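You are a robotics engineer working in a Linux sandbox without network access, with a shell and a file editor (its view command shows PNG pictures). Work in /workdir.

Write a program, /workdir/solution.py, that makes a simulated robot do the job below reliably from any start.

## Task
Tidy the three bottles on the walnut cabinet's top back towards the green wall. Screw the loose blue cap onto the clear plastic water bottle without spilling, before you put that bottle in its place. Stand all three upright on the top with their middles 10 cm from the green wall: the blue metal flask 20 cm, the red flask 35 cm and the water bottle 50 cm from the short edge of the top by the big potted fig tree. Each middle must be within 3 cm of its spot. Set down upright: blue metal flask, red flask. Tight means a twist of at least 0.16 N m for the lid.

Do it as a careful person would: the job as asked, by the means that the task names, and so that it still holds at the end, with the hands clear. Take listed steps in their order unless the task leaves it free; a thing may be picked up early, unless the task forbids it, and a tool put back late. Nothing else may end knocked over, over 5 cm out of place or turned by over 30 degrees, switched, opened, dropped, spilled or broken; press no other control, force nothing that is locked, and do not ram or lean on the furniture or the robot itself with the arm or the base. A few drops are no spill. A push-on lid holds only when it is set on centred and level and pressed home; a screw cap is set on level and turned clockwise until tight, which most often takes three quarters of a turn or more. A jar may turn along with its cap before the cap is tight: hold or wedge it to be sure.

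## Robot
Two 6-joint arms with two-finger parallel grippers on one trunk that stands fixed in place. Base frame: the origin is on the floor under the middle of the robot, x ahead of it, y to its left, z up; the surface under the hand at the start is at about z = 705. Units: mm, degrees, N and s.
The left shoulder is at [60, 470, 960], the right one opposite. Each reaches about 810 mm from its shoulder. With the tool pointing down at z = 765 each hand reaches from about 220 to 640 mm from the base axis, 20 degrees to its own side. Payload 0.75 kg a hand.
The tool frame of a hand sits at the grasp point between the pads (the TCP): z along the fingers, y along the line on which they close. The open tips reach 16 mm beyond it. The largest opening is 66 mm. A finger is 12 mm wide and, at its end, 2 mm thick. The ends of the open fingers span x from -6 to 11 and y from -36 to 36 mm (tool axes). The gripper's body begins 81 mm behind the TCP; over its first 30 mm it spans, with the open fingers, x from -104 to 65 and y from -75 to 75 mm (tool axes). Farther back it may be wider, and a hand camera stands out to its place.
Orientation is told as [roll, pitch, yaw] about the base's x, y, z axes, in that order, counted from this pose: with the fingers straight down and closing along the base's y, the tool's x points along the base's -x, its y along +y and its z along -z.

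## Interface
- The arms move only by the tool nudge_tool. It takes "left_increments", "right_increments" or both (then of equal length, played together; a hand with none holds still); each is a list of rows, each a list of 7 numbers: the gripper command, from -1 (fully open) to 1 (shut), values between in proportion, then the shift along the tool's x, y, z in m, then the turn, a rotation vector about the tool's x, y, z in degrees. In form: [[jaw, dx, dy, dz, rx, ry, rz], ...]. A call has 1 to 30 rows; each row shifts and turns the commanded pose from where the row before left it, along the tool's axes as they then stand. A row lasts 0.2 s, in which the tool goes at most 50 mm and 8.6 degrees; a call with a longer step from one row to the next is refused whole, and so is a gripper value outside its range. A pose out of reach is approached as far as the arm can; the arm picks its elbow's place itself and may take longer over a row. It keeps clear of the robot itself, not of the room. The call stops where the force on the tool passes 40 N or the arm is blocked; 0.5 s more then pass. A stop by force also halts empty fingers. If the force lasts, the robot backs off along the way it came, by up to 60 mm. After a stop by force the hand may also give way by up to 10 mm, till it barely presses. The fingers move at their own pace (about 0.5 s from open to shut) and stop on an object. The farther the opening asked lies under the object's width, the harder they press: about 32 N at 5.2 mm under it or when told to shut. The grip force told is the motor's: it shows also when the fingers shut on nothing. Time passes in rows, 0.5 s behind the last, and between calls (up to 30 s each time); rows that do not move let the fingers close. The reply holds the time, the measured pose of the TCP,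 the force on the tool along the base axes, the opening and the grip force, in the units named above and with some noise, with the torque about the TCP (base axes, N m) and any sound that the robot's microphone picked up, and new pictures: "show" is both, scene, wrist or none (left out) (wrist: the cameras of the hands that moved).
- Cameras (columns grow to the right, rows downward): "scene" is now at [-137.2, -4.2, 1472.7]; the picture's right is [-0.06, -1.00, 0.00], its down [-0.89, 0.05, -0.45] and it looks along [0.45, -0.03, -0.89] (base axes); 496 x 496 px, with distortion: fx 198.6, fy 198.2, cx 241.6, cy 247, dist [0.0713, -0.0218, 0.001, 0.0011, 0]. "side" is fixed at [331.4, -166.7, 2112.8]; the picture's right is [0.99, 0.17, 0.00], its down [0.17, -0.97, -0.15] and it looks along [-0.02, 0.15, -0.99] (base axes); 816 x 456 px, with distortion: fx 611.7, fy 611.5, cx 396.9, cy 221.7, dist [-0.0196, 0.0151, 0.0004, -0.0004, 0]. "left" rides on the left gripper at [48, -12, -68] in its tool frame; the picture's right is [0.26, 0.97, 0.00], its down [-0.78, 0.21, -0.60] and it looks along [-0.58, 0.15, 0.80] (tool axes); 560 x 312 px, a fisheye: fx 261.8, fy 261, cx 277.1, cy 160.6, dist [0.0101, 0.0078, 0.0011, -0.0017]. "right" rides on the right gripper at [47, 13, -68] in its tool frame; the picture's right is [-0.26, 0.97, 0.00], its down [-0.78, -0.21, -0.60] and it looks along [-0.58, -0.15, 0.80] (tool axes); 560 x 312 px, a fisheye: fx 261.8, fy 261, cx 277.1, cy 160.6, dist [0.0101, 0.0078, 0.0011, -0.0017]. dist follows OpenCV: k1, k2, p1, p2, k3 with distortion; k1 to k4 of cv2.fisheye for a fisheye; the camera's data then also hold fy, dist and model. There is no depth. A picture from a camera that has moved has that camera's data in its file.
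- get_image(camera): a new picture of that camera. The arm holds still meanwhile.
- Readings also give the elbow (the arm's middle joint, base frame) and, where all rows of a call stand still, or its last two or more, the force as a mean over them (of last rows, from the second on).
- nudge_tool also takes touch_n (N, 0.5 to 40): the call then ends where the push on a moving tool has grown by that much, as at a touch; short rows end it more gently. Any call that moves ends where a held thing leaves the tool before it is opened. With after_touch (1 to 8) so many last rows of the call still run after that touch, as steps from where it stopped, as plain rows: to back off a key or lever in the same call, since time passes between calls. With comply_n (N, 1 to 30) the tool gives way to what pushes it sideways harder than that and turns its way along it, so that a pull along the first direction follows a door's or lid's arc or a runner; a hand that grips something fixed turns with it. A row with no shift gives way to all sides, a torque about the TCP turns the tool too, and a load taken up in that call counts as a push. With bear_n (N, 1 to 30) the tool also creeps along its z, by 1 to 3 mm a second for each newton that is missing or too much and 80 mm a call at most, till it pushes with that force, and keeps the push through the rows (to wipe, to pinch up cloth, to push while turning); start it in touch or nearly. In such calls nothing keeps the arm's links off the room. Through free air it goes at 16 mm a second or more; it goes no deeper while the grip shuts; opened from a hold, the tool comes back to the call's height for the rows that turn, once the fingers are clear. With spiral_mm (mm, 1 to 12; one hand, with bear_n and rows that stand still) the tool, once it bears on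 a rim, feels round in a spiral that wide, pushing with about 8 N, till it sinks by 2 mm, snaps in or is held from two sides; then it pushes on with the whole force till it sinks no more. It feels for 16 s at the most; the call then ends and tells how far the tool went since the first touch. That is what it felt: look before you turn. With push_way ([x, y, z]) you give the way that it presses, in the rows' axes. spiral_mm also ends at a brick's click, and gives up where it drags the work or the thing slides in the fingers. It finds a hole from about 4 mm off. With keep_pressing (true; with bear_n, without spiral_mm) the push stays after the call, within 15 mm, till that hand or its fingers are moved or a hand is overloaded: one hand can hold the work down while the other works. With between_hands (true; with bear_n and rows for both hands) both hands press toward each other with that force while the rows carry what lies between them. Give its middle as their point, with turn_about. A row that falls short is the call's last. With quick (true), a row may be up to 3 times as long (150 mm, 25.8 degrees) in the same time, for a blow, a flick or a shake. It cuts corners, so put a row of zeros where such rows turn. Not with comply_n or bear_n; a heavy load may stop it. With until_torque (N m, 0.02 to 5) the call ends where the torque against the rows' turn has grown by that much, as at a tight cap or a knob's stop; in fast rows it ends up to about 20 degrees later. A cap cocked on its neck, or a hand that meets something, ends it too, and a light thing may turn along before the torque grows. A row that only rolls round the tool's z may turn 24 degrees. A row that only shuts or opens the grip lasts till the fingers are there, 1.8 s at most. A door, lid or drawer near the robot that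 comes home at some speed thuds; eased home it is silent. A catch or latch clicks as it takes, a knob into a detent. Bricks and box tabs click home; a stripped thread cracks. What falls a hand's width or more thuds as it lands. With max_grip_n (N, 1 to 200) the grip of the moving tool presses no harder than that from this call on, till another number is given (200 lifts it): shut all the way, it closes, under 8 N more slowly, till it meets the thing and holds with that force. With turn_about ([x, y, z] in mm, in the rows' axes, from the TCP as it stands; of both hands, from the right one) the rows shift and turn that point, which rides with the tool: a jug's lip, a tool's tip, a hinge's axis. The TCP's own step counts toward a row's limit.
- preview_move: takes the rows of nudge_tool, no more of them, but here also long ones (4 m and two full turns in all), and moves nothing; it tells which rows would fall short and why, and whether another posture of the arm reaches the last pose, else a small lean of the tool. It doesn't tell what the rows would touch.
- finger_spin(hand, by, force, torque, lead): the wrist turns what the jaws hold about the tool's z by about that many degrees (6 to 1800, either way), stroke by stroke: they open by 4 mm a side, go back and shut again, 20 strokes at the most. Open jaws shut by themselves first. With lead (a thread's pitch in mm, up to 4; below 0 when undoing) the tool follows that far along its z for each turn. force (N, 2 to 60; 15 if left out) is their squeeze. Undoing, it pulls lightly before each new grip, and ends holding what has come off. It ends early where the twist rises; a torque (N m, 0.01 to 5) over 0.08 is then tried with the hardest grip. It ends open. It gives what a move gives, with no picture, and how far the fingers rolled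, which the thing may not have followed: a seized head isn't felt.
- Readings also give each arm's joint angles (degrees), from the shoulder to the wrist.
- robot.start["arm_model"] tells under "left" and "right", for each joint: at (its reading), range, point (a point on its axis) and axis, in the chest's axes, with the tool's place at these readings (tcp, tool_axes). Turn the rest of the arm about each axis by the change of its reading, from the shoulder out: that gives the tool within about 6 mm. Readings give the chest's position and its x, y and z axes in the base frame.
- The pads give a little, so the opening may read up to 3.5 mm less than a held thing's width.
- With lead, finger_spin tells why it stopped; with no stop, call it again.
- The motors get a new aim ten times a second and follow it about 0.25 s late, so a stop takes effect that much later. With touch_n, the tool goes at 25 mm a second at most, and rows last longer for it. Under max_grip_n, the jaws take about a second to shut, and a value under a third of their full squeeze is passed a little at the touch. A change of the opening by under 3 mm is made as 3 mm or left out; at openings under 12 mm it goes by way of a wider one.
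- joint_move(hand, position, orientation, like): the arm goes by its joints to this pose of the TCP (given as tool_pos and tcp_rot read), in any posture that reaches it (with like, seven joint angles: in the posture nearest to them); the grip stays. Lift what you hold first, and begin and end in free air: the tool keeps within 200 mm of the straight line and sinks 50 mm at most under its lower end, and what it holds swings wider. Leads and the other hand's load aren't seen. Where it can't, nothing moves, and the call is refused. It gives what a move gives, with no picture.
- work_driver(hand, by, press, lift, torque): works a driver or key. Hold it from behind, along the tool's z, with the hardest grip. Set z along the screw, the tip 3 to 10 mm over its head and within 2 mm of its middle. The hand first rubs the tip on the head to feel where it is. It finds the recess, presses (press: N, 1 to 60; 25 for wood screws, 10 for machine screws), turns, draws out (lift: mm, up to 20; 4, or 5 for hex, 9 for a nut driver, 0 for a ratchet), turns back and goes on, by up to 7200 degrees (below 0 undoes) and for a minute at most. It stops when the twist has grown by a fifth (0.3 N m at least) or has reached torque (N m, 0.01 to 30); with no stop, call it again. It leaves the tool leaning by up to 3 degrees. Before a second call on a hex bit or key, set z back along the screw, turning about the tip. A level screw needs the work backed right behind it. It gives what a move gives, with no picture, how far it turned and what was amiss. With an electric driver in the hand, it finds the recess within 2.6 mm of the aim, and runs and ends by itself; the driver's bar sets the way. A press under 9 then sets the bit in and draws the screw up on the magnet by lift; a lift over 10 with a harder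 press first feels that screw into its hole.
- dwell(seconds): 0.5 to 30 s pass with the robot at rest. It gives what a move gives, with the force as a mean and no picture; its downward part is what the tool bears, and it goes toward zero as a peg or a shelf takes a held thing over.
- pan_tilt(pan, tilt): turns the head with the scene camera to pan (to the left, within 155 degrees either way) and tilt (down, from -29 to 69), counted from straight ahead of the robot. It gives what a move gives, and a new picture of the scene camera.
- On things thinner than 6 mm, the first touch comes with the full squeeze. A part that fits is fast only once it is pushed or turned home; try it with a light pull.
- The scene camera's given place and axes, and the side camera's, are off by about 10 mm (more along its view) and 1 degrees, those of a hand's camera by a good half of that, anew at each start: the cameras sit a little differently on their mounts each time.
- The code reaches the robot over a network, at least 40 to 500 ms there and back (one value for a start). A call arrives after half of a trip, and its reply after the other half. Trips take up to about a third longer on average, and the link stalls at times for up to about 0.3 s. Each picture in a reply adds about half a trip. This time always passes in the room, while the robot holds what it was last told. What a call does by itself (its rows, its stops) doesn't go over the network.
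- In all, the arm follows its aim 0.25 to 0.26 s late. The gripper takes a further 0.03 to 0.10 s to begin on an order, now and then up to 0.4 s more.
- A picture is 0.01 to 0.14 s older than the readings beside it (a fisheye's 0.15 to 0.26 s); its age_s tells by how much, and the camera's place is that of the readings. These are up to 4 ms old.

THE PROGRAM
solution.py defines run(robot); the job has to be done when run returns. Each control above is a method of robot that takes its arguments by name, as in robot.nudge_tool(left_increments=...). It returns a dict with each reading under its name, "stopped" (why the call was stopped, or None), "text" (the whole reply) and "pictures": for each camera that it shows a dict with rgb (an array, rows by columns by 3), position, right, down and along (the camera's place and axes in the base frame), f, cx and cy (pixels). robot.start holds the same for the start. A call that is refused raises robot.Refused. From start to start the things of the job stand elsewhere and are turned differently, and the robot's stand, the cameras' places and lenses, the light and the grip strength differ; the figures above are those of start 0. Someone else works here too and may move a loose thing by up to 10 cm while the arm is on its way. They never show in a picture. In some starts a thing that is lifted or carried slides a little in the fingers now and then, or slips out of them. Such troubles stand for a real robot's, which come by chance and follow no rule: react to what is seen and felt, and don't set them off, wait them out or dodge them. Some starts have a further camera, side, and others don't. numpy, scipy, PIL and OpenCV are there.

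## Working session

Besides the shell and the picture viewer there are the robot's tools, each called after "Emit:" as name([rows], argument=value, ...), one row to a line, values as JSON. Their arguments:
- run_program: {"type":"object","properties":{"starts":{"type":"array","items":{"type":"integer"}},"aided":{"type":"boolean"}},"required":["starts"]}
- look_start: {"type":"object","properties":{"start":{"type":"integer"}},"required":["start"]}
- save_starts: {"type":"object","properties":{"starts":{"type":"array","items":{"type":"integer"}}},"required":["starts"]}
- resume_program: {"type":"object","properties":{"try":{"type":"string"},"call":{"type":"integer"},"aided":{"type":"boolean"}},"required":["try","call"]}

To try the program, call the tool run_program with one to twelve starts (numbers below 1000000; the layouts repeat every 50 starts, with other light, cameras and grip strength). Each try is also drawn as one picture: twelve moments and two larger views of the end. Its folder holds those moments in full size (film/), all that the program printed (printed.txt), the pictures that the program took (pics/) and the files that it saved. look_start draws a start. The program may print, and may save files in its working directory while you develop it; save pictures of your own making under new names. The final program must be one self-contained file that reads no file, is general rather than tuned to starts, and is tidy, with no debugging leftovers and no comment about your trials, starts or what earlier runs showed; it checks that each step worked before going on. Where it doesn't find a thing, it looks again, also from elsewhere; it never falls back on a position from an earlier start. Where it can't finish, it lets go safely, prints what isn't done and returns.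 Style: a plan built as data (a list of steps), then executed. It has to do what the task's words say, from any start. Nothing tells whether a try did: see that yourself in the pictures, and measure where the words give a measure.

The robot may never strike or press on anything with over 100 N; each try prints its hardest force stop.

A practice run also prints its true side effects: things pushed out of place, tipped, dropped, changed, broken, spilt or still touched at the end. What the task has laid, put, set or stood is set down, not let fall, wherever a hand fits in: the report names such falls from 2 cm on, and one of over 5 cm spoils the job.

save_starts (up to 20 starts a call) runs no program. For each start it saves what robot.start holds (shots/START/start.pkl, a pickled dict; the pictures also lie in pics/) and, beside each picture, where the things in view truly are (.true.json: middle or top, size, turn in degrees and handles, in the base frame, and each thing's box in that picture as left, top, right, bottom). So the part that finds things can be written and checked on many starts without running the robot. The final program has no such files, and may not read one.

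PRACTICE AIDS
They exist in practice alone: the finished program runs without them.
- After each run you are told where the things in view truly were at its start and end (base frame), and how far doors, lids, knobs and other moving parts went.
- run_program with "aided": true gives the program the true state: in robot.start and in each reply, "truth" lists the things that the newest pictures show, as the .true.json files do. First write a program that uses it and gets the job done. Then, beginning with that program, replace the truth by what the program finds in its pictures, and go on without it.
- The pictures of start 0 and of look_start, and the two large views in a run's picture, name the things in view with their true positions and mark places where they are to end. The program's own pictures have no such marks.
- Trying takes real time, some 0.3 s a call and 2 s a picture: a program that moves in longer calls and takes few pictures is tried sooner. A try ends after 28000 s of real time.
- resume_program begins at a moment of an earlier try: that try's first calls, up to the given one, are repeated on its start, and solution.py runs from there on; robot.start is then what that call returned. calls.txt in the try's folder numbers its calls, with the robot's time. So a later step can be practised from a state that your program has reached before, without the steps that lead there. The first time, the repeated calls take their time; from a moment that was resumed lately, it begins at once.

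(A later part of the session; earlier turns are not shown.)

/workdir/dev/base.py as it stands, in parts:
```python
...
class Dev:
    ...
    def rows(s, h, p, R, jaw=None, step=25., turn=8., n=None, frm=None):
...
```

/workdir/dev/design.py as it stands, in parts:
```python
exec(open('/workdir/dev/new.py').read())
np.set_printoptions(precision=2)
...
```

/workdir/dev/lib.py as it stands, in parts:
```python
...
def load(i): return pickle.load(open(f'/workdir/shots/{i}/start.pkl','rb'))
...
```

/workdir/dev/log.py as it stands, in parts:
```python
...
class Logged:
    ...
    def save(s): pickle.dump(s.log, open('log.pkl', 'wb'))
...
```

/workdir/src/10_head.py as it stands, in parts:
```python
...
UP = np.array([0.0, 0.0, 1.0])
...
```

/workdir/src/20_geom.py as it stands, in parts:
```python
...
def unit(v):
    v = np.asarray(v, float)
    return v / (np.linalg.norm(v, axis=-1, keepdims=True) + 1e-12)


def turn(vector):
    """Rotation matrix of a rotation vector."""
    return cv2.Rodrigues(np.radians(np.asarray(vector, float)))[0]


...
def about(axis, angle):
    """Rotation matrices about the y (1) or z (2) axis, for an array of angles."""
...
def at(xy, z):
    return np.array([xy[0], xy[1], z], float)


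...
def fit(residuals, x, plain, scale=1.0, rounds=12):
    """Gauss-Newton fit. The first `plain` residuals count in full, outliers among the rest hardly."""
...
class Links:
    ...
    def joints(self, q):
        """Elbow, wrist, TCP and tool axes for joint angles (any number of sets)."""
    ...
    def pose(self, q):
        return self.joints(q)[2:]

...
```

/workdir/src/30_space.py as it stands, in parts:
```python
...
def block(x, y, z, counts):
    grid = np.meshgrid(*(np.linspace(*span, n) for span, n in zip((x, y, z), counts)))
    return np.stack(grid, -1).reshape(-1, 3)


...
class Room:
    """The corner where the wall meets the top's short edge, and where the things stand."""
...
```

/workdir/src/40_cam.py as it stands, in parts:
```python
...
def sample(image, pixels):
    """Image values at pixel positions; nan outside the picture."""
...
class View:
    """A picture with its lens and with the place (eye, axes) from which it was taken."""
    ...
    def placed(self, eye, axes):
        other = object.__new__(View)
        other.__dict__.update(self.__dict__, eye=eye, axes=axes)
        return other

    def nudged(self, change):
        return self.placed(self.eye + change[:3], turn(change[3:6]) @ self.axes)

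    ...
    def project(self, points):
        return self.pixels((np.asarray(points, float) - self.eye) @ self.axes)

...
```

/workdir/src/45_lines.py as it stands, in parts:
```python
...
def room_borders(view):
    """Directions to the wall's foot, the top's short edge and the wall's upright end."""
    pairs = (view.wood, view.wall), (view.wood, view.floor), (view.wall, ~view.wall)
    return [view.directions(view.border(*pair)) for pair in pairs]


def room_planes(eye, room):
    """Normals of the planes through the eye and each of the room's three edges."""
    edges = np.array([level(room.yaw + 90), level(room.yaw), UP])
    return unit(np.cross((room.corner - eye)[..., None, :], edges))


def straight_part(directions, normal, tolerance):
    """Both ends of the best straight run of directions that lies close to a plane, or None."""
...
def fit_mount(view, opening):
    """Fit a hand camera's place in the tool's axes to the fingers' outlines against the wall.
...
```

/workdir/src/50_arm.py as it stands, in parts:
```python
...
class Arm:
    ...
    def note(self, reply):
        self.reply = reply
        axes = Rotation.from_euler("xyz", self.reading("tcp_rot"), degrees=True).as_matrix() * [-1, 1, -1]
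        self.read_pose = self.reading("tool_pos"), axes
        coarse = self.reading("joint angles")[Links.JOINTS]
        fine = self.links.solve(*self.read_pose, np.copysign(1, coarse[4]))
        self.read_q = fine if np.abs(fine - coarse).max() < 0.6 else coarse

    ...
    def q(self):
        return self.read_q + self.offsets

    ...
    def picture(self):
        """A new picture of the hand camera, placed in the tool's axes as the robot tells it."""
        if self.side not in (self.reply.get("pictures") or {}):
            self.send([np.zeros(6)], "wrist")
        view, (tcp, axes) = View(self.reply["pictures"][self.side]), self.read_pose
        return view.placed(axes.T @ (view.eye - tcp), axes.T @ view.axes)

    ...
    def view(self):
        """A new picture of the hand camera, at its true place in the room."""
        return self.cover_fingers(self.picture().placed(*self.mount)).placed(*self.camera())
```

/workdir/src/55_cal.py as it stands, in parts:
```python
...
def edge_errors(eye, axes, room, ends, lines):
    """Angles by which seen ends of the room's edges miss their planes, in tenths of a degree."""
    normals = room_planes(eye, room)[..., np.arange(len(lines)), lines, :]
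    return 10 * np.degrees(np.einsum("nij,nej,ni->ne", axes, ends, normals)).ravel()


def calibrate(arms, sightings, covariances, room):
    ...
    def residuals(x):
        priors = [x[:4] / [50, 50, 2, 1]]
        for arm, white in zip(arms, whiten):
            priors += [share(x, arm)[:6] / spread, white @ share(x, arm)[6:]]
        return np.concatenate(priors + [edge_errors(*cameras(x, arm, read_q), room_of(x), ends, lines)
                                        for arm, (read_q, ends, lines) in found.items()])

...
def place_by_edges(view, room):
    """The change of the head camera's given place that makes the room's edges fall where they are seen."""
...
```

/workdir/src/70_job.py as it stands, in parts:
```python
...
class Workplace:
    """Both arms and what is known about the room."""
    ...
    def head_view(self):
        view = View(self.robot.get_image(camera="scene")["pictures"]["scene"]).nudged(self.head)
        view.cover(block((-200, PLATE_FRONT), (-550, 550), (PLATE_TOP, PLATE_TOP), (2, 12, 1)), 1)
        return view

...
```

Emit:
run_program(starts=[2,6,11,16,25,28,31])

```text
start 2: the program ran to its end; ended at 90 s after 46 calls; force stops 0; side effects: none; picture: runs/013_start2/film.png
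truly, at the start (base frame, mm): vacuum flask middle [279.0, 367.0, 806.0], turned 121.0 degrees; narrow walnut top top [410.0, 119.0, 705.0], turned -90.0 degrees; vacuum flask middle [290.0, 197.0, 806.0], turned 121.0 degrees; water bottle middle [385.0, -26.0, 811.0], turned -48.0 degrees; flask cap middle [290.0, 197.0, 906.0], turned 121.0 degrees; flask cap middle [279.0, 367.0, 906.0], turned 121.0 degrees; lid middle [300.0, -60.0, 711.0], turned -90.0 degrees
truly, at the end (base frame, mm): vacuum flask middle [279.0, 367.0, 806.0], turned 121.0 degrees; narrow walnut top top [410.0, 119.0, 705.0], turned -90.0 degrees; vacuum flask middle [290.0, 197.0, 806.0], turned 121.0 degrees; water bottle middle [385.0, -26.0, 811.0], turned -48.0 degrees; flask cap middle [279.0, 367.0, 906.0], turned 121.0 degrees; flask cap middle [290.0, 197.0, 906.0], turned 121.0 degrees; dark cloth middle [404.0, -453.0, 721.0], its own corners [[384.0, -433.0, 706.0], [333.0, -490.0, 721.0], [461.0, -560.0, 706.0], [463.0, -413.0, 706.0]], 37% lying open
DEV [607.3 451.7 706.1] 0.09910234262062236 dict_values([20, 21]) [array([-0.9,  0. , -0.5,  1.8, -0.7,  4.5]), array([-2.2, -0.3, -0.4,  6.7, -1.2,  1.6])]
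cpu 1.268801443 t 87.7 head [-1.6  7.6  2.8  0.3 -0.  -0.2] 44
left [-1.5 -0.8  0.   2.3 -1.1  4. ] [[-0.2 -1.3 -0.4 -0.1 -0.2 -0.2]
 [ 0.2  0.7  0.4  0.1  0.2  0.2]]
right [-3.8 -0.9  0.   7.9 -0.5  0.1] [[-0.2 -1.3 -0.4 -0.1 -0.2 -0.2]
 [ 0.2  0.7  0.4  0.1  0.2  0.2]]

start 6: the program ran to its end; ended at 89 s after 46 calls; force stops 0; side effects: none; picture: runs/013_start6/film.png
truly, at the start (base frame, mm): vacuum flask middle [291.0, 260.0, 806.0], turned -175.0 degrees; narrow walnut top top [410.0, 18.0, 705.0], turned -90.0 degrees; vacuum flask middle [363.0, 84.0, 806.0], turned -146.0 degrees; water bottle middle [323.0, -21.0, 811.0], turned 63.0 degrees; flask cap middle [291.0, 260.0, 906.0], turned -175.0 degrees; flask cap middle [363.0, 84.0, 906.0], turned -146.0 degrees; lid middle [300.0, -108.0, 711.0], turned -90.0 degrees
truly, at the end (base frame, mm): vacuum flask middle [291.0, 260.0, 806.0], turned -175.0 degrees; narrow walnut top top [410.0, 18.0, 705.0], turned -90.0 degrees; vacuum flask middle [363.0, 84.0, 806.0], turned -146.0 degrees; water bottle middle [323.0, -21.0, 811.0], turned 63.0 degrees; flask cap middle [291.0, 260.0, 906.0], turned -175.0 degrees; flask cap middle [363.0, 84.0, 906.0], turned -146.0 degrees; dark cloth middle [404.0, -553.0, 721.0], its own corners [[383.0, -533.0, 706.0], [333.0, -590.0, 721.0], [461.0, -660.0, 706.0], [463.0, -513.0, 706.0]], 37% lying open; lid middle [300.0, -108.0, 711.0], turned -90.0 degrees
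DEV [603.5 351.2 704.3] 0.08147323741806228 dict_values([18, 21]) [array([-0.7, -0.3, -0. ,  1.5,  0. , -2.3]), array([ 1.8,  0.7, -0.7, -4.7, -1.3,  3.1])]
cpu 1.180513211 t 86.8 head [-1.3 -1.2 -1.8 -0.2  0.9 -0.3] 44
left [-1.8 -1.2  0.5  2.4  0.  -3.1] [[-0.2 -1.3 -0.4 -0.1 -0.2 -0.2]
 [ 0.2  0.7  0.4  0.1  0.2  0.2]]
right [ 0.2  0.2 -0.2 -3.3 -0.9  1.4] [[-0.2 -1.3 -0.4 -0.1 -0.2 -0.2]
 [ 0.2  0.7  0.4  0.1  0.2  0.2]]

start 11: the program ran to its end; ended at 105 s after 46 calls; force stops 0; side effects: none; picture: runs/013_start11/film.png
truly, at the start (base frame, mm): vacuum flask middle [418.0, 118.0, 806.0], turned 70.0 degrees; narrow walnut top top [460.0, 69.0, 705.0], turned -90.0 degrees; vacuum flask middle [305.0, 102.0, 806.0], turned -110.0 degrees; water bottle middle [384.0, -92.0, 811.0], turned -90.0 degrees; flask cap middle [305.0, 102.0, 906.0], turned -110.0 degrees; flask cap middle [418.0, 118.0, 906.0], turned 70.0 degrees; lid middle [310.0, -180.0, 711.0], turned -90.0 degrees
truly, at the end (base frame, mm): vacuum flask middle [418.0, 118.0, 806.0], turned 70.0 degrees; narrow walnut top top [460.0, 69.0, 705.0], turned -90.0 degrees; vacuum flask middle [305.0, 102.0, 806.0], turned -110.0 degrees; water bottle middle [384.0, -92.0, 811.0], turned -90.0 degrees; flask cap middle [305.0, 102.0, 906.0], turned -110.0 degrees; flask cap middle [418.0, 118.0, 906.0], turned 70.0 degrees; lid middle [310.0, -180.0, 711.0], turned -90.0 degrees; dark cloth middle [454.0, -503.0, 721.0], its own corners [[434.0, -483.0, 706.0], [383.0, -540.0, 721.0], [511.0, -610.0, 706.0], [513.0, -463.0, 706.0]], 37% lying open
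DEV [644.7 399.9 705. ] -0.12041134292650471 dict_values([23, 21]) [array([ 0.9, -0.3,  0.4, -2.4,  1. ,  0.8]), array([ 0.7, -0. ,  0.2, -1.8,  0.9, -0.8])]
cpu 1.2445507310000001 t 101.1 head [-5.5  9.  -0.9 -0.4 -0.   1.2] 44
left [-0.5 -1.2  0.9 -1.1  1.  -0.7] [[-0.2 -1.3 -0.4 -0.1 -0.2 -0.2]
 [ 0.2  0.7  0.4  0.1  0.2  0.2]]
right [-0.5 -0.6  0.5 -1.1  1.5 -1.9] [[-0.2 -1.3 -0.4 -0.1 -0.2 -0.2]
 [ 0.2  0.7  0.4  0.1  0.2  0.2]]

start 16: the program ran to its end; ended at 98 s after 46 calls; force stops 0; side effects: none; picture: runs/013_start16/film.png
truly, at the start (base frame, mm): vacuum flask middle [330.0, 289.0, 806.0], turned 107.0 degrees; narrow walnut top top [360.0, 69.0, 705.0], turned -90.0 degrees; vacuum flask middle [272.0, 162.0, 806.0], turned -7.0 degrees; water bottle middle [251.0, -97.0, 811.0], turned 100.0 degrees; flask cap middle [272.0, 162.0, 906.0], turned -7.0 degrees; flask cap middle [330.0, 289.0, 906.0], turned 107.0 degrees; lid middle [250.0, -222.0, 711.0], turned -90.0 degrees
truly, at the end (base frame, mm): vacuum flask middle [330.0, 289.0, 806.0], turned 107.0 degrees; narrow walnut top top [360.0, 69.0, 705.0], turned -90.0 degrees; vacuum flask middle [272.0, 162.0, 806.0], turned -7.0 degrees; water bottle middle [251.0, -97.0, 811.0], turned 100.0 degrees; flask cap middle [330.0, 289.0, 906.0], turned 107.0 degrees; flask cap middle [272.0, 162.0, 906.0], turned -7.0 degrees; lid middle [250.0, -222.0, 711.0], turned -90.0 degrees; dark cloth middle [354.0, -503.0, 721.0], its own corners [[334.0, -483.0, 706.0], [283.0, -540.0, 721.0], [411.0, -610.0, 706.0], [413.0, -463.0, 706.0]], 37% lying open
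DEV [553.2 403.1 703. ] 0.41250931675488733 dict_values([20, 21]) [array([-1.5, -0.5,  0.7,  2.6, -1.3,  1.7]), array([ 0.9,  0.4, -0.6, -1.4, -2. , -0.9])]
cpu 1.326797454 t 94.6 head [-2.7 -4.2 -4.4 -0.9  0.2  0.1] 44
left [-2.5 -1.5  1.   3.5 -1.1  0.8] [[-0.2 -1.3 -0.4 -0.1 -0.2 -0.2]
 [ 0.2  0.7  0.4  0.1  0.2  0.2]]
right [-0.   0.5 -0.2 -0.5 -2.  -1.9] [[-0.2 -1.3 -0.4 -0.1 -0.2 -0.2]
 [ 0.2  0.7  0.4  0.1  0.2  0.2]]

start 25: the program ran to its end; ended at 97 s after 46 calls; force stops 0; side effects: none; picture: runs/013_start25/film.png
truly, at the start (base frame, mm): vacuum flask middle [335.0, 221.0, 806.0], turned 48.0 degrees; narrow walnut top top [460.0, 19.0, 705.0], turned -90.0 degrees; vacuum flask middle [329.0, -12.0, 806.0], turned 28.0 degrees; water bottle middle [437.0, -62.0, 811.0], turned 124.0 degrees; flask cap middle [335.0, 221.0, 906.0], turned 48.0 degrees; flask cap middle [329.0, -12.0, 906.0], turned 28.0 degrees; lid middle [303.0, -230.0, 711.0], turned -90.0 degrees
truly, at the end (base frame, mm): vacuum flask middle [335.0, 221.0, 806.0], turned 48.0 degrees; narrow walnut top top [460.0, 19.0, 705.0], turned -90.0 degrees; vacuum flask middle [329.0, -12.0, 806.0], turned 28.0 degrees; water bottle middle [437.0, -62.0, 811.0], turned 124.0 degrees; flask cap middle [335.0, 221.0, 906.0], turned 48.0 degrees; flask cap middle [329.0, -12.0, 906.0], turned 28.0 degrees; lid middle [303.0, -230.0, 711.0], turned -90.0 degrees
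DEV [647.5 347.7 704.2] -0.38339869363214946 dict_values([20, 22]) [array([-0.1, -0.4,  0.3,  0.9,  0.5, -0.3]), array([ 0.4,  0.3, -0.6, -2. ,  3.4, -1.4])]
cpu 1.265105307 t 94.2 head [-2.6 -3.9 -4.3  1.   1.2 -0.4] 44
left [-1.6 -1.3  1.1  2.2  0.4 -1.9] [[-0.2 -1.3 -0.4 -0.1 -0.2 -0.2]
 [ 0.2  0.7  0.4  0.1  0.2  0.2]]
right [-0.5 -0.2 -0.3 -1.4  3.9 -2.2] [[-0.2 -1.3 -0.4 -0.1 -0.2 -0.2]
 [ 0.2  0.7  0.4  0.1  0.2  0.2]]

start 28: the program ran to its end; ended at 96 s after 46 calls; force stops 0; side effects: none; picture: runs/013_start28/film.png
truly, at the start (base frame, mm): vacuum flask middle [308.0, 258.0, 806.0], turned -64.0 degrees; narrow walnut top top [410.0, 18.0, 705.0], turned -90.0 degrees; vacuum flask middle [255.0, 27.0, 806.0], turned -43.0 degrees; water bottle middle [304.0, -120.0, 811.0], turned 62.0 degrees; flask cap middle [308.0, 258.0, 906.0], turned -64.0 degrees; flask cap middle [255.0, 27.0, 906.0], turned -43.0 degrees; lid middle [300.0, -272.0, 711.0], turned -90.0 degrees
truly, at the end (base frame, mm): vacuum flask middle [308.0, 258.0, 806.0], turned -64.0 degrees; narrow walnut top top [410.0, 18.0, 705.0], turned -90.0 degrees; vacuum flask middle [255.0, 27.0, 806.0], turned -43.0 degrees; water bottle middle [304.0, -120.0, 811.0], turned 62.0 degrees; flask cap middle [308.0, 258.0, 906.0], turned -64.0 degrees; flask cap middle [255.0, 27.0, 906.0], turned -43.0 degrees; lid middle [300.0, -272.0, 711.0], turned -90.0 degrees; dark cloth middle [404.0, -553.0, 721.0], its own corners [[383.0, -533.0, 706.0], [333.0, -590.0, 721.0], [461.0, -660.0, 706.0], [463.0, -513.0, 706.0]], 37% lying open
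DEV [600.2 345.2 702.8] -0.4174690285864015 dict_values([19, 20]) [array([-0.6, -0.3,  0. ,  2.9,  0.5, -2.6]), array([-1.7, -0.3,  0.7,  4.3, -0.5, -1.9])]
cpu 1.2554989619999999 t 93.3 head [-6.9  0.2 -6.3  0.1  0.9 -0.5] 44
left [-1.9 -1.   0.2  4.1  0.9 -3.9] [[-0.2 -1.3 -0.4 -0.1 -0.2 -0.2]
 [ 0.2  0.7  0.4  0.1  0.2  0.2]]
right [-2.5 -0.5  1.1  5.  -0.5 -2.7] [[-0.2 -1.3 -0.4 -0.1 -0.2 -0.2]
 [ 0.2  0.7  0.4  0.1  0.2  0.2]]

start 31: the program ran to its end; ended at 99 s after 46 calls; force stops 0; side effects: none; picture: runs/013_start31/film.png
truly, at the start (base frame, mm): vacuum flask middle [260.0, 248.0, 806.0], turned 24.0 degrees; vacuum flask middle [387.0, 83.0, 806.0], turned 167.0 degrees; water bottle middle [373.0, -14.0, 811.0], turned -123.0 degrees; flask cap middle [387.0, 83.0, 906.0], turned 167.0 degrees; flask cap middle [260.0, 248.0, 906.0], turned 24.0 degrees; lid middle [300.0, -228.0, 711.0], turned -90.0 degrees
truly, at the end (base frame, mm): vacuum flask middle [260.0, 248.0, 806.0], turned 24.0 degrees; vacuum flask middle [387.0, 83.0, 806.0], turned 167.0 degrees; water bottle middle [373.0, -14.0, 811.0], turned -123.0 degrees; flask cap middle [260.0, 248.0, 906.0], turned 24.0 degrees; flask cap middle [387.0, 83.0, 906.0], turned 167.0 degrees; lid middle [300.0, -228.0, 711.0], turned -90.0 degrees; dark cloth middle [404.0, -503.0, 721.0], its own corners [[383.0, -483.0, 706.0], [333.0, -540.0, 721.0], [461.0, -610.0, 706.0], [463.0, -463.0, 706.0]], 37% lying open
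DEV [601.1 401.7 703.6] -0.0921288768147943 dict_values([22, 20]) [array([ 0.5,  0. , -0.1, -1.8,  0.4, -0.6]), array([ 1.8,  0.2,  0. , -4.8, -0.9, -3.4])]
cpu 1.2036338930000001 t 96.4 head [ 1.5  0.6  1.6 -0.5 -0.5 -0.2] 44
left [-0.6 -0.6  0.2 -0.8  0.6 -1.6] [[-0.2 -1.3 -0.4 -0.1 -0.2 -0.2]
 [ 0.2  0.7  0.4  0.1  0.2  0.2]]
right [ 0.  -0.2  0.6 -3.5 -0.7 -5.3] [[-0.2 -1.3 -0.4 -0.1 -0.2 -0.2]
 [ 0.2  0.7  0.4  0.1  0.2  0.2]]
```

```bash
cd /workdir; cat > dev/new.py <<'E'
exec(open('/workdir/dev/lib.py').read())
for f in sorted(glob.glob('/workdir/src/[1-8]*.py')): exec(compile(open(f).read(),f,'exec'))
LAY=pickle.load(open('/workdir/dev/layouts.pkl','rb')); LAY[31].update(wx=600,ey=400)
def tool_view(r,h,pic=None):
    v=View(pic or r['pictures'][h]); p,R=pose(r,h); return v.placed(R.T@(v.eye-p),R.T@v.axes)
class Fake:
    def __init__(s,start): s.start=start
def runlog(run): return pickle.load(open(f'/workdir/runs/{run}/log.pkl','rb'))
E
cat > /tmp/a.py <<'E'
exec(open('/workdir/dev/new.py').read())
out={}
for run in sorted(glob.glob('/workdir/runs/01[23]_start*')):
    run=run.split('/')[-1]; st=int(run.split('start')[1]); L=runlog(run); S=pickle.load(open(f'/workdir/runs/{run}/state.pkl','rb'))
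    w=Workplace(Fake(L[0][2])); rm=Room(*S['room'])
    for a,sa in zip(w.arms,S['arms']):
        pics=[(i,r) for i,(n,k,r) in enumerate(L) if a.side in (r.get('pictures') or {}) and i>0]
        a.note(pics[0][1]); f=fit_mount(a.picture(),a.opening); rows=[]; a.mount=sa[1]; a.offsets=sa[0]
        for i,r in pics[1:]:
            a.note(L[i-2][2]); qprev=a.read_q; a.note(r); v=a.view(); B=room_borders(v)
            for line,nrm in enumerate(room_planes(v.eye,rm)@v.axes):
                e=straight_part(B[line],nrm,1.)
                if e is not None: rows.append((a.read_q,e,line,np.sign(a.read_q-qprev)))
        out[st,a.side]=(a.links,(f[0].eye,f[0].axes),f[1],[np.array(c) for c in zip(*rows)],sa[0])
pickle.dump(out,open('/workdir/dev/sight.pkl','wb'))
E
python3 /tmp/a.py
cat > /tmp/b.py <<'E'
exec(open('/workdir/dev/new.py').read())
np.set_printoptions(precision=2)
D=pickle.load(open('/workdir/dev/sight.pkl','rb')); keys=list(D)
def levers(K,q):
    elbow,wrist,tcp,axes=K.joints(q)
    waist=about(2,K.sense*q[...,0]); side=waist[...,1]; fore=unit(wrist-elbow)
    pitch=(waist@about(1,q[...,1]+q[...,2])@about(2,K.sense*q[...,3]))[...,1]
    hand=wrist+.45*(tcp-wrist)-10*axes[...,0]; g=-UP
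    tq=lambda ax,o,ms: sum(m*np.sum(np.cross(c-o,g)*ax,-1) for m,c in ms)/1000
    H=[(1.,hand)]; F=H+[(1.1,(elbow+wrist)/2)]; U=F+[(.9,K.shoulder+.7*(elbow-K.shoulder))]
    z=0*q[...,0]
    return np.stack([z,tq(side,K.shoulder,U),tq(side,elbow,F),tq(fore*K.sense,wrist,H),tq(pitch,wrist,H),tq(axes[...,2]*K.sense,wrist,H)],-1)
def one(k,mode):
    K,m,cov,(q,ends,lines,way),off=D[k]; rm=Room(np.array([LAY[k[0]]['wx'],LAY[k[0]]['ey'],705.])); W=np.linalg.cholesky(np.linalg.inv(cov)).T/2
    lv=levers(K,q); lv0=lv-lv.mean(0)
    ex={'none':0*lv,'sag':lv0/[1,.15,.1,.03,.03,.01],'way':way,'gain':(q-q.mean(0))/40,'sign':np.tanh(lv/.01)*[0,0,0,1,1,1],'sin':np.sin(np.radians(q)),'mount':0*lv}[mode]
    def res(x):
        p,R=K.pose(q+x[:6]+ex*x[12:18]); return np.r_[x[:6]/3,(W@x[6:12] if mode!='mount' else x[6:12]/[5,5,5,1,1,1]),x[12:]/1,edge_errors(p+R@(m[0]+x[6:9]),R@turn(x[9:12])@m[1],rm,ends,lines)]
    x,e,c=fit(res,np.r_[off,np.zeros(12)],18,2.,20); return x,e,lines
for mode in ('none','mount','sag','way','gain','sign'):
    R=[one(k,mode) for k in keys]; e=np.concatenate([r[1] for r in R]); X=np.array([r[0] for r in R]); ln=np.concatenate([np.repeat(r[2],2) for r in R])
    sl=slice(6,12) if mode in('none','mount') else slice(12,18)
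    print(mode,'rms',np.sqrt(np.mean(np.minimum(e**2,25))).round(2),'by line',[np.mean(e[ln==l]).round(2) for l in range(3)],'mean',X[:,sl].mean(0),'sd',X[:,sl].std(0))
E
python3 /tmp/b.py
```

```text
Traceback (most recent call last):
  File "/tmp/a.py", line 10, in <module>
    a.note(L[i-2][2]); qprev=a.read_q; a.note(r); v=a.view(); B=room_borders(v)
    ~~~~~~^^^^^^^^^^^
  File "/workdir/src/50_arm.py", line 24, in note
    axes = Rotation.from_euler("xyz", self.reading("tcp_rot"), degrees=True).as_matrix() * [-1, 1, -1]
                                      ~~~~~~~~~~~~^^^^^^^^^^^
  File "/workdir/src/50_arm.py", line 31, in reading
    return np.array(self.reply[f"{self.side}_{name}"], float)
                    ~~~~~~~~~~^^^^^^^^^^^^^^^^^^^^^^^
KeyError: 'right_tcp_rot'
Traceback (most recent call last):
  File "/tmp/b.py", line 3, in <module>
    D=pickle.load(open('/workdir/dev/sight.pkl','rb')); keys=list(D)
                  ~~~~^^^^^^^^^^^^^^^^^^^^^^^^^^^^^^^
FileNotFoundError: [Errno 2] No such file or directory: '/workdir/dev/sight.pkl'
```

```bash
cd /workdir; sed -i 's/a.note(L\[i-2\]\[2\])/a.note([x[2] for x in L[:i-1] if "left_tcp_rot" in x[2]][-1])/' /tmp/a.py; python3 /tmp/a.py && python3 /tmp/b.py
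```

```text
none rms 1.45 by line [np.float64(-0.06), np.float64(-0.3), np.float64(0.01)] mean [-0.08 -0.02  0.05 -0.02  0.05 -0.  ] sd [0.07 0.17 0.14 0.11 0.08 0.06]
mount rms 1.3 by line [np.float64(-0.11), np.float64(-0.25), np.float64(-0.03)] mean [-0.16  0.58  0.5   0.05  0.06 -0.05] sd [2.13 2.79 1.02 0.23 0.17 0.22]
sag rms 1.12 by line [np.float64(-0.17), np.float64(-0.26), np.float64(-0.02)] mean [ 0.    0.01  0.02  0.   -0.05 -0.04] sd [0.   0.03 0.42 0.08 0.1  0.14]
way rms 1.23 by line [np.float64(-0.14), np.float64(-0.32), np.float64(0.02)] mean [ 0.04 -0.03 -0.02  0.02  0.01  0.04] sd [0.07 0.09 0.09 0.09 0.06 0.07]
gain rms 1.01 by line [np.float64(-0.2), np.float64(-0.27), np.float64(-0.02)] mean [-0.   -0.18 -0.16  0.03  0.01  0.02] sd [0.29 0.21 0.23 0.14 0.11 0.06]
sign rms 1.28 by line [np.float64(-0.09), np.float64(-0.28), np.float64(0.05)] mean [ 0.    0.    0.   -0.01 -0.07 -0.07] sd [0.   0.   0.   0.11 0.08 0.14]
```

```bash
cd /workdir; sed -i 's|x\[:4\] / \[50, 50, 2, 1\]|x[:4] / [50, 50, 1.5, 0.2]|' src/55_cal.py; cat >> dev/new.py <<'E'
def survey(run):
    L=runlog(run); S=pickle.load(open(f'/workdir/runs/{run}/state.pkl','rb')); w=Workplace(Fake(L[0][2])); w.room=Room(*S['room']); w.head=S['head']
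    class R:
        def get_image(s,camera): return L[-3][2]
    w.robot=R(); V=[w.head_view()]
    for a,sa,l in zip(w.arms,S['arms'],L[-2:]): a.offsets,a.mount=sa[:2]; a.note(l[2]); V.append(a.view())
    return w,V
def show(v,curves=(),pts=(),scale=1.,crop=None):
    im=(255*(np.clip(v.image,0,255)/255.)**.7); im[~v.free]=im[~v.free]*.6+[60,0,0]; im=cv2.resize(im.astype(np.uint8),None,fx=scale,fy=scale,interpolation=cv2.INTER_CUBIC)
    for U,c in [(v.project(P),(255,255,0)) for P in curves]+[(U,(255,0,255)) for U in pts]:
        for u in (np.asarray(U).reshape(-1,2)+.5)*scale-.5:
            x,y=np.round(u).astype(int)
            if 0<=x<im.shape[1] and 0<=y<im.shape[0]: im[max(y-(scale>1.5),0):y+1,max(x-(scale>1.5),0):x+1]=c
    if crop: im=im[int(crop[1]*scale):int(crop[3]*scale),int(crop[0]*scale):int(crop[2]*scale)]
    return im
def sheet(ims,cols,out='/tmp/m.png'):
    h=max(i.shape[0] for i in ims); w=max(i.shape[1] for i in ims); W=np.zeros((h*((len(ims)+cols-1)//cols),w*cols,3),np.uint8)
    for k,i in enumerate(ims): W[k//cols*h:k//cols*h+i.shape[0],k%cols*w:k%cols*w+i.shape[1]]=i
    Image.fromarray(W).save(out)
E
cat > /tmp/a.py <<'E'
exec(open('/workdir/dev/new.py').read())
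ims=[]
for run in ('012_start0','013_start16','013_start25','013_start2'):
    w,V=survey(run); ims+=[show(V[0],scale=2.2,crop=(120,225,374,367))]+[show(v) for v in V[1:]]
sheet(ims,3)
E
python3 /tmp/a.py
```

```text
(no output)
```

View /tmp/m.png

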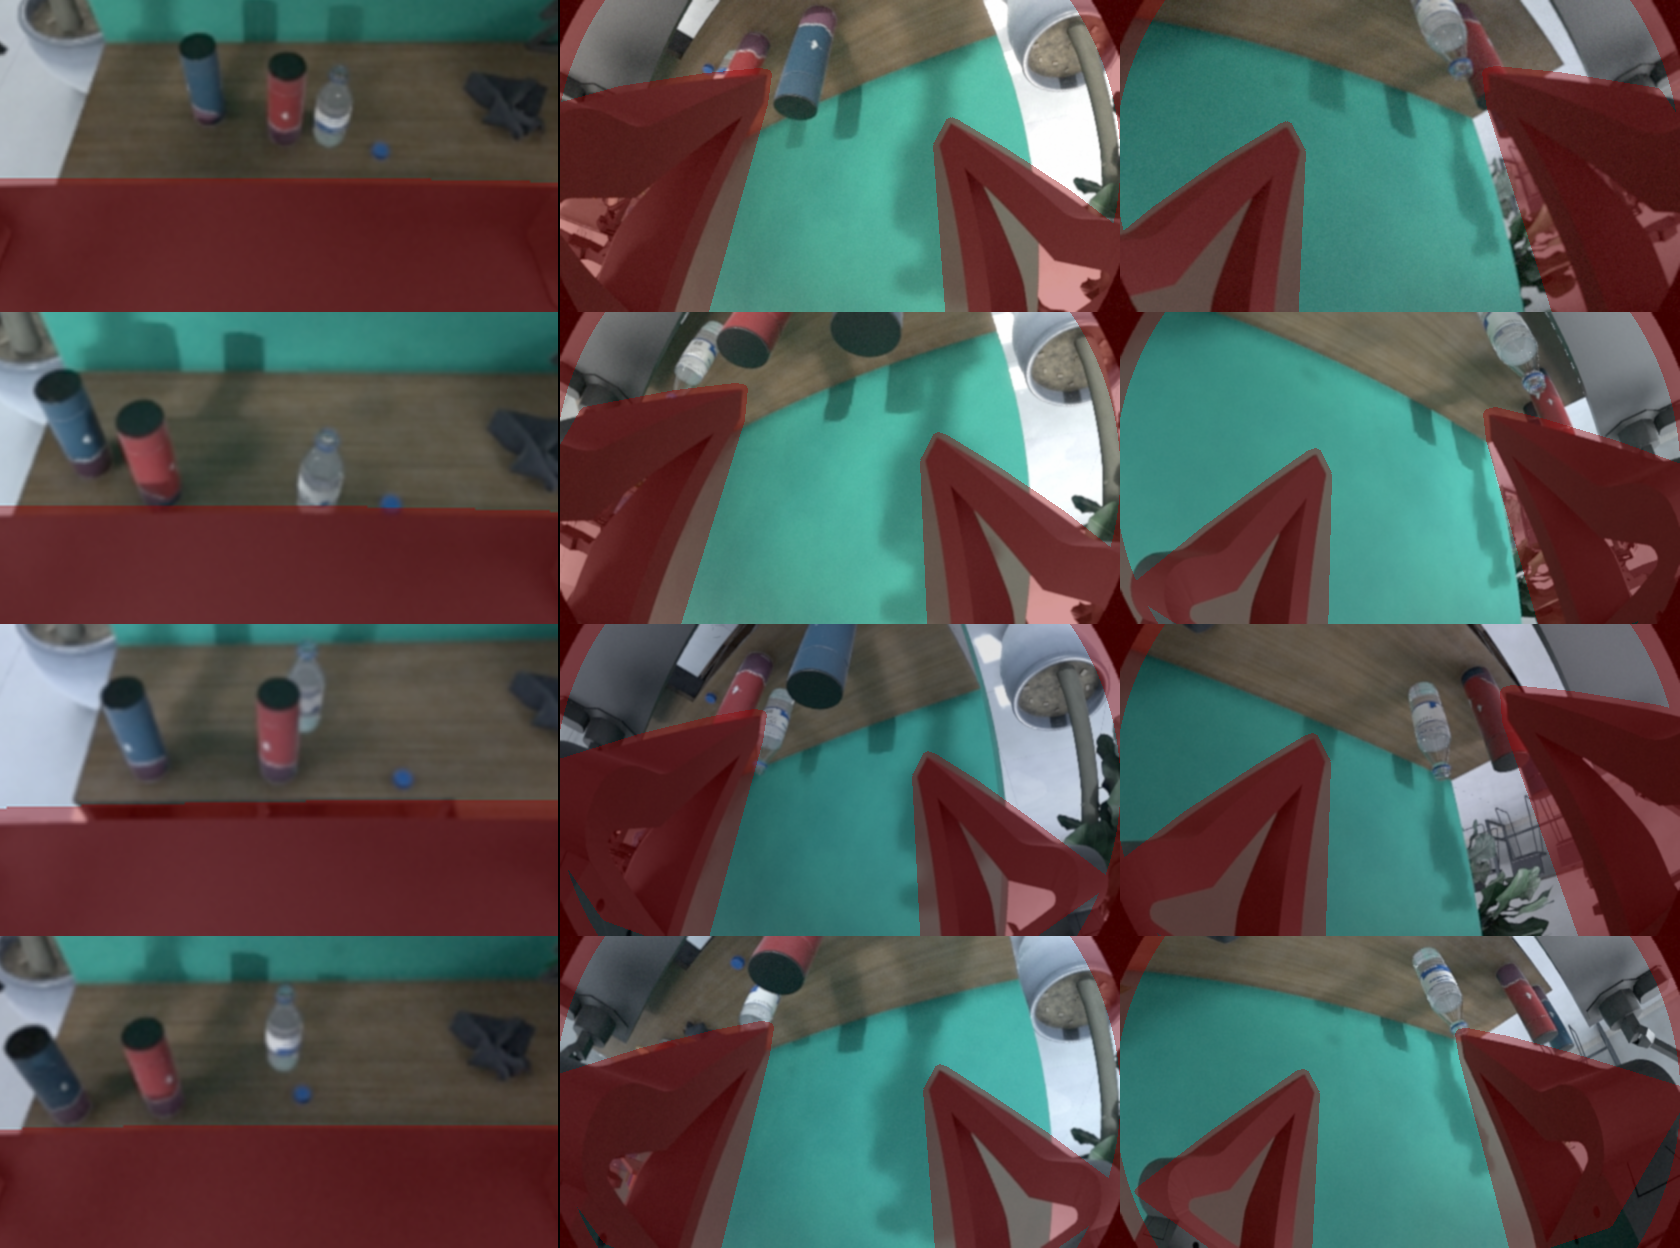

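```bash
cd /workdir; cat > /tmp/a.py <<'E'
exec(open('/workdir/dev/new.py').read())
ims=[]
for run,h,idx in (('004_start0','right',(0,1,6,7)),('008_start4','right',(1,3,4,5,6,7,8,9,10,11))):
    P=[r['pictures'][h] for n,k,r in runlog(run)[1:] if h in (r.get('pictures') or {})]
    print(len(P)); ims+=[show(View(P[i])) for i in idx if i<len(P)]
sheet(ims[:4]+ims[5:13],3)
E
python3 /tmp/a.py
```

```text
8
11
```

View /tmp/m.png

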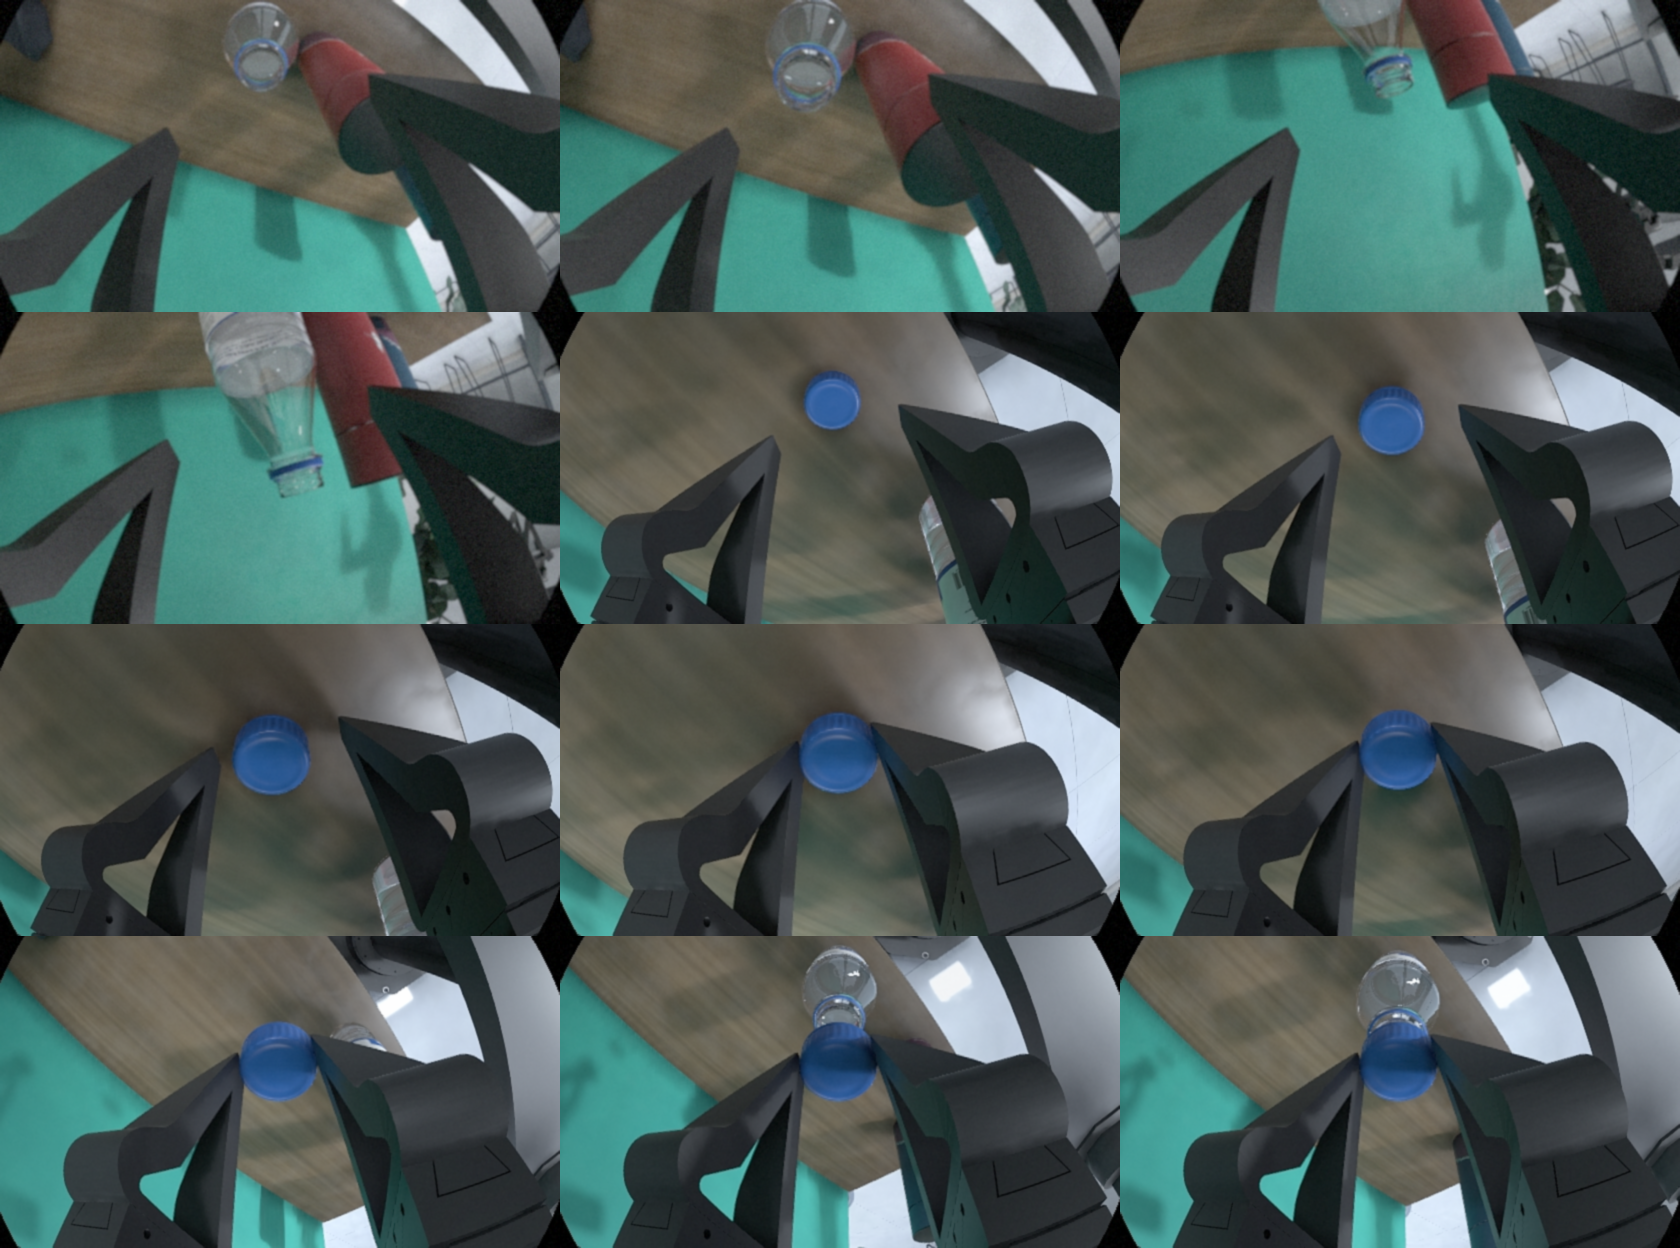

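```bash
cd /workdir; cat > /tmp/a.py <<'E'
exec(open('/workdir/dev/new.py').read())
np.set_printoptions(precision=2)
S={}
for i in range(40):
    s=load(i); l=LAY[i]; rm=Room(np.array([l['wx'],l['ey'],705.])); v=View(s['pictures']['scene']); v=v.nudged(place_by_edges(v,rm))
    im=np.dstack([v.green,v.blue,v.light])
    wall=np.median(im[v.wall],0); wood=np.median(sample(im,v.project(block((l['wx']-120,l['wx']-20),(-300,l['ey']-30),(705,705),(5,20,1)))),0)
    S.setdefault('wall',[]).append(wall); S.setdefault('wood',[]).append(wood); S.setdefault('floor',[]).append(np.median(im[v.floor],0))
    def put(k,P): S.setdefault(k,[]).append(np.median(sample(im,v.project(P)).reshape(-1,3),0))
    for n in ('blue','red','bottle'):
        d=unit(at(v.eye,0)-at(l[n],0))
        for z in ((720,745,770,800,850,900) if n!='bottle' else (720,740,760,780,800,820,850)): put((n,z),at(l[n],z)+(32 if z<840 or n!='bottle' else 26)*d+np.array([[-8],[0],[8]])*np.cross(d,UP))
        if n!='bottle': put((n,'top'),at(l[n],926))
    put('cap',at(l['cap'],716))
for k,x in S.items(): print(k,*np.percentile(x,[5,20,50,80,95],axis=0).T)
E
python3 /tmp/a.py
```

```text
wall [1.02 1.1  1.14 1.17 1.24] [-0.16 -0.12 -0.09 -0.07 -0.02] [46.53 50.41 55.21 64.08 65.87]
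wood [-0.16 -0.1  -0.07 -0.04  0.01] [-0.32 -0.27 -0.24 -0.22 -0.16] [37.65 40.82 43.92 51.39 54.61]
floor [-0.    0.05  0.07  0.09  0.12] [0.03 0.06 0.09 0.11 0.14] [127.87 142.74 154.7  168.98 184.61]
('blue', 720) [-0.32 -0.26 -0.2   0.03  0.11] [-0.01  0.03  0.08  0.15  0.25] [21.49 26.29 29.22 33.99 36.98]
('blue', 745) [-0.46 -0.33 -0.28 -0.04  0.34] [0.15 0.22 0.24 0.29 0.36] [25.43 28.27 33.57 44.48 54.02]
('blue', 770) [-0.14 -0.04  0.11  0.33  0.45] [0.15 0.19 0.22 0.28 0.32] [27.12 34.56 43.93 58.33 66.11]
('blue', 800) [0.4  0.43 0.49 0.57 0.64] [0.21 0.24 0.3  0.34 0.36] [27.46 35.81 43.53 54.73 58.35]
('blue', 850) [0.42 0.47 0.52 0.57 0.65] [0.22 0.26 0.3  0.32 0.37] [32.26 40.13 48.01 56.89 62.34]
('blue', 900) [0.39 0.44 0.48 0.52 0.56] [0.2  0.25 0.28 0.32 0.34] [36.02 43.28 48.95 57.62 62.69]
('blue', 'top') [0.12 0.22 0.4  0.62 0.77] [-0.14 -0.08 -0.02  0.05  0.07] [12.3  13.5  15.43 19.98 22.24]
('red', 720) [-0.28 -0.22 -0.08  0.02  0.1 ] [-0.02  0.03  0.07  0.18  0.23] [19.76 22.34 26.9  35.45 40.95]
('red', 745) [-0.79 -0.65 -0.37 -0.26 -0.22] [0.08 0.13 0.18 0.26 0.29] [25.94 29.44 34.38 43.71 48.07]
('red', 770) [-0.98 -0.81 -0.56 -0.44 -0.34] [0.04 0.06 0.11 0.15 0.19] [35.58 38.11 52.19 64.89 80.77]
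('red', 800) [-1.09 -1.05 -0.96 -0.89 -0.71] [-0.01  0.06  0.09  0.13  0.18] [40.87 44.13 52.39 61.88 70.52]
('red', 850) [-1.12 -1.07 -1.03 -0.96 -0.9 ] [0.01 0.04 0.08 0.13 0.18] [45.25 48.91 53.04 64.31 67.58]
('red', 900) [-1.01 -0.94 -0.91 -0.85 -0.84] [-0.    0.04  0.08  0.11  0.16] [45.11 48.02 53.48 63.26 68.54]
('red', 'top') [0.5  0.63 0.72 0.79 0.87] [-0.18 -0.13 -0.07 -0.03  0.03] [11.56 13.   14.78 17.63 18.86]
('bottle', 720) [-0.    0.06  0.12  0.14  0.16] [-0.11 -0.04 -0.02  0.02  0.07] [45.84 59.54 71.41 87.08 95.56]
('bottle', 740) [0.04 0.09 0.15 0.17 0.19] [-0.06 -0.01  0.01  0.04  0.1 ] [ 63.6   76.17  83.99 100.37 107.89]
('bottle', 760) [0.03 0.07 0.12 0.16 0.18] [0.02 0.05 0.08 0.13 0.18] [ 65.79  73.32  78.06  94.67 103.88]
('bottle', 780) [-0.    0.03  0.08  0.14  0.22] [0.01 0.06 0.11 0.19 0.27] [ 73.51  93.33 113.84 148.28 185.86]
('bottle', 800) [-0.03  0.01  0.05  0.07  0.08] [-0.03  0.01  0.04  0.07  0.1 ] [123.39 142.54 157.85 181.61 202.2 ]
('bottle', 820) [-0.03  0.02  0.06  0.08  0.11] [-0.02  0.04  0.07  0.11  0.15] [ 80.36  96.2  106.45 119.92 131.22]
('bottle', 850) [0.   0.06 0.09 0.11 0.14] [-0.03  0.01  0.04  0.07  0.12] [56.83 59.93 66.08 75.43 81.76]
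cap [0.4  0.63 0.74 0.86 0.92] [0.49 0.52 0.6  0.63 0.66] [34.97 41.81 48.22 57.6  62.6 ]
```

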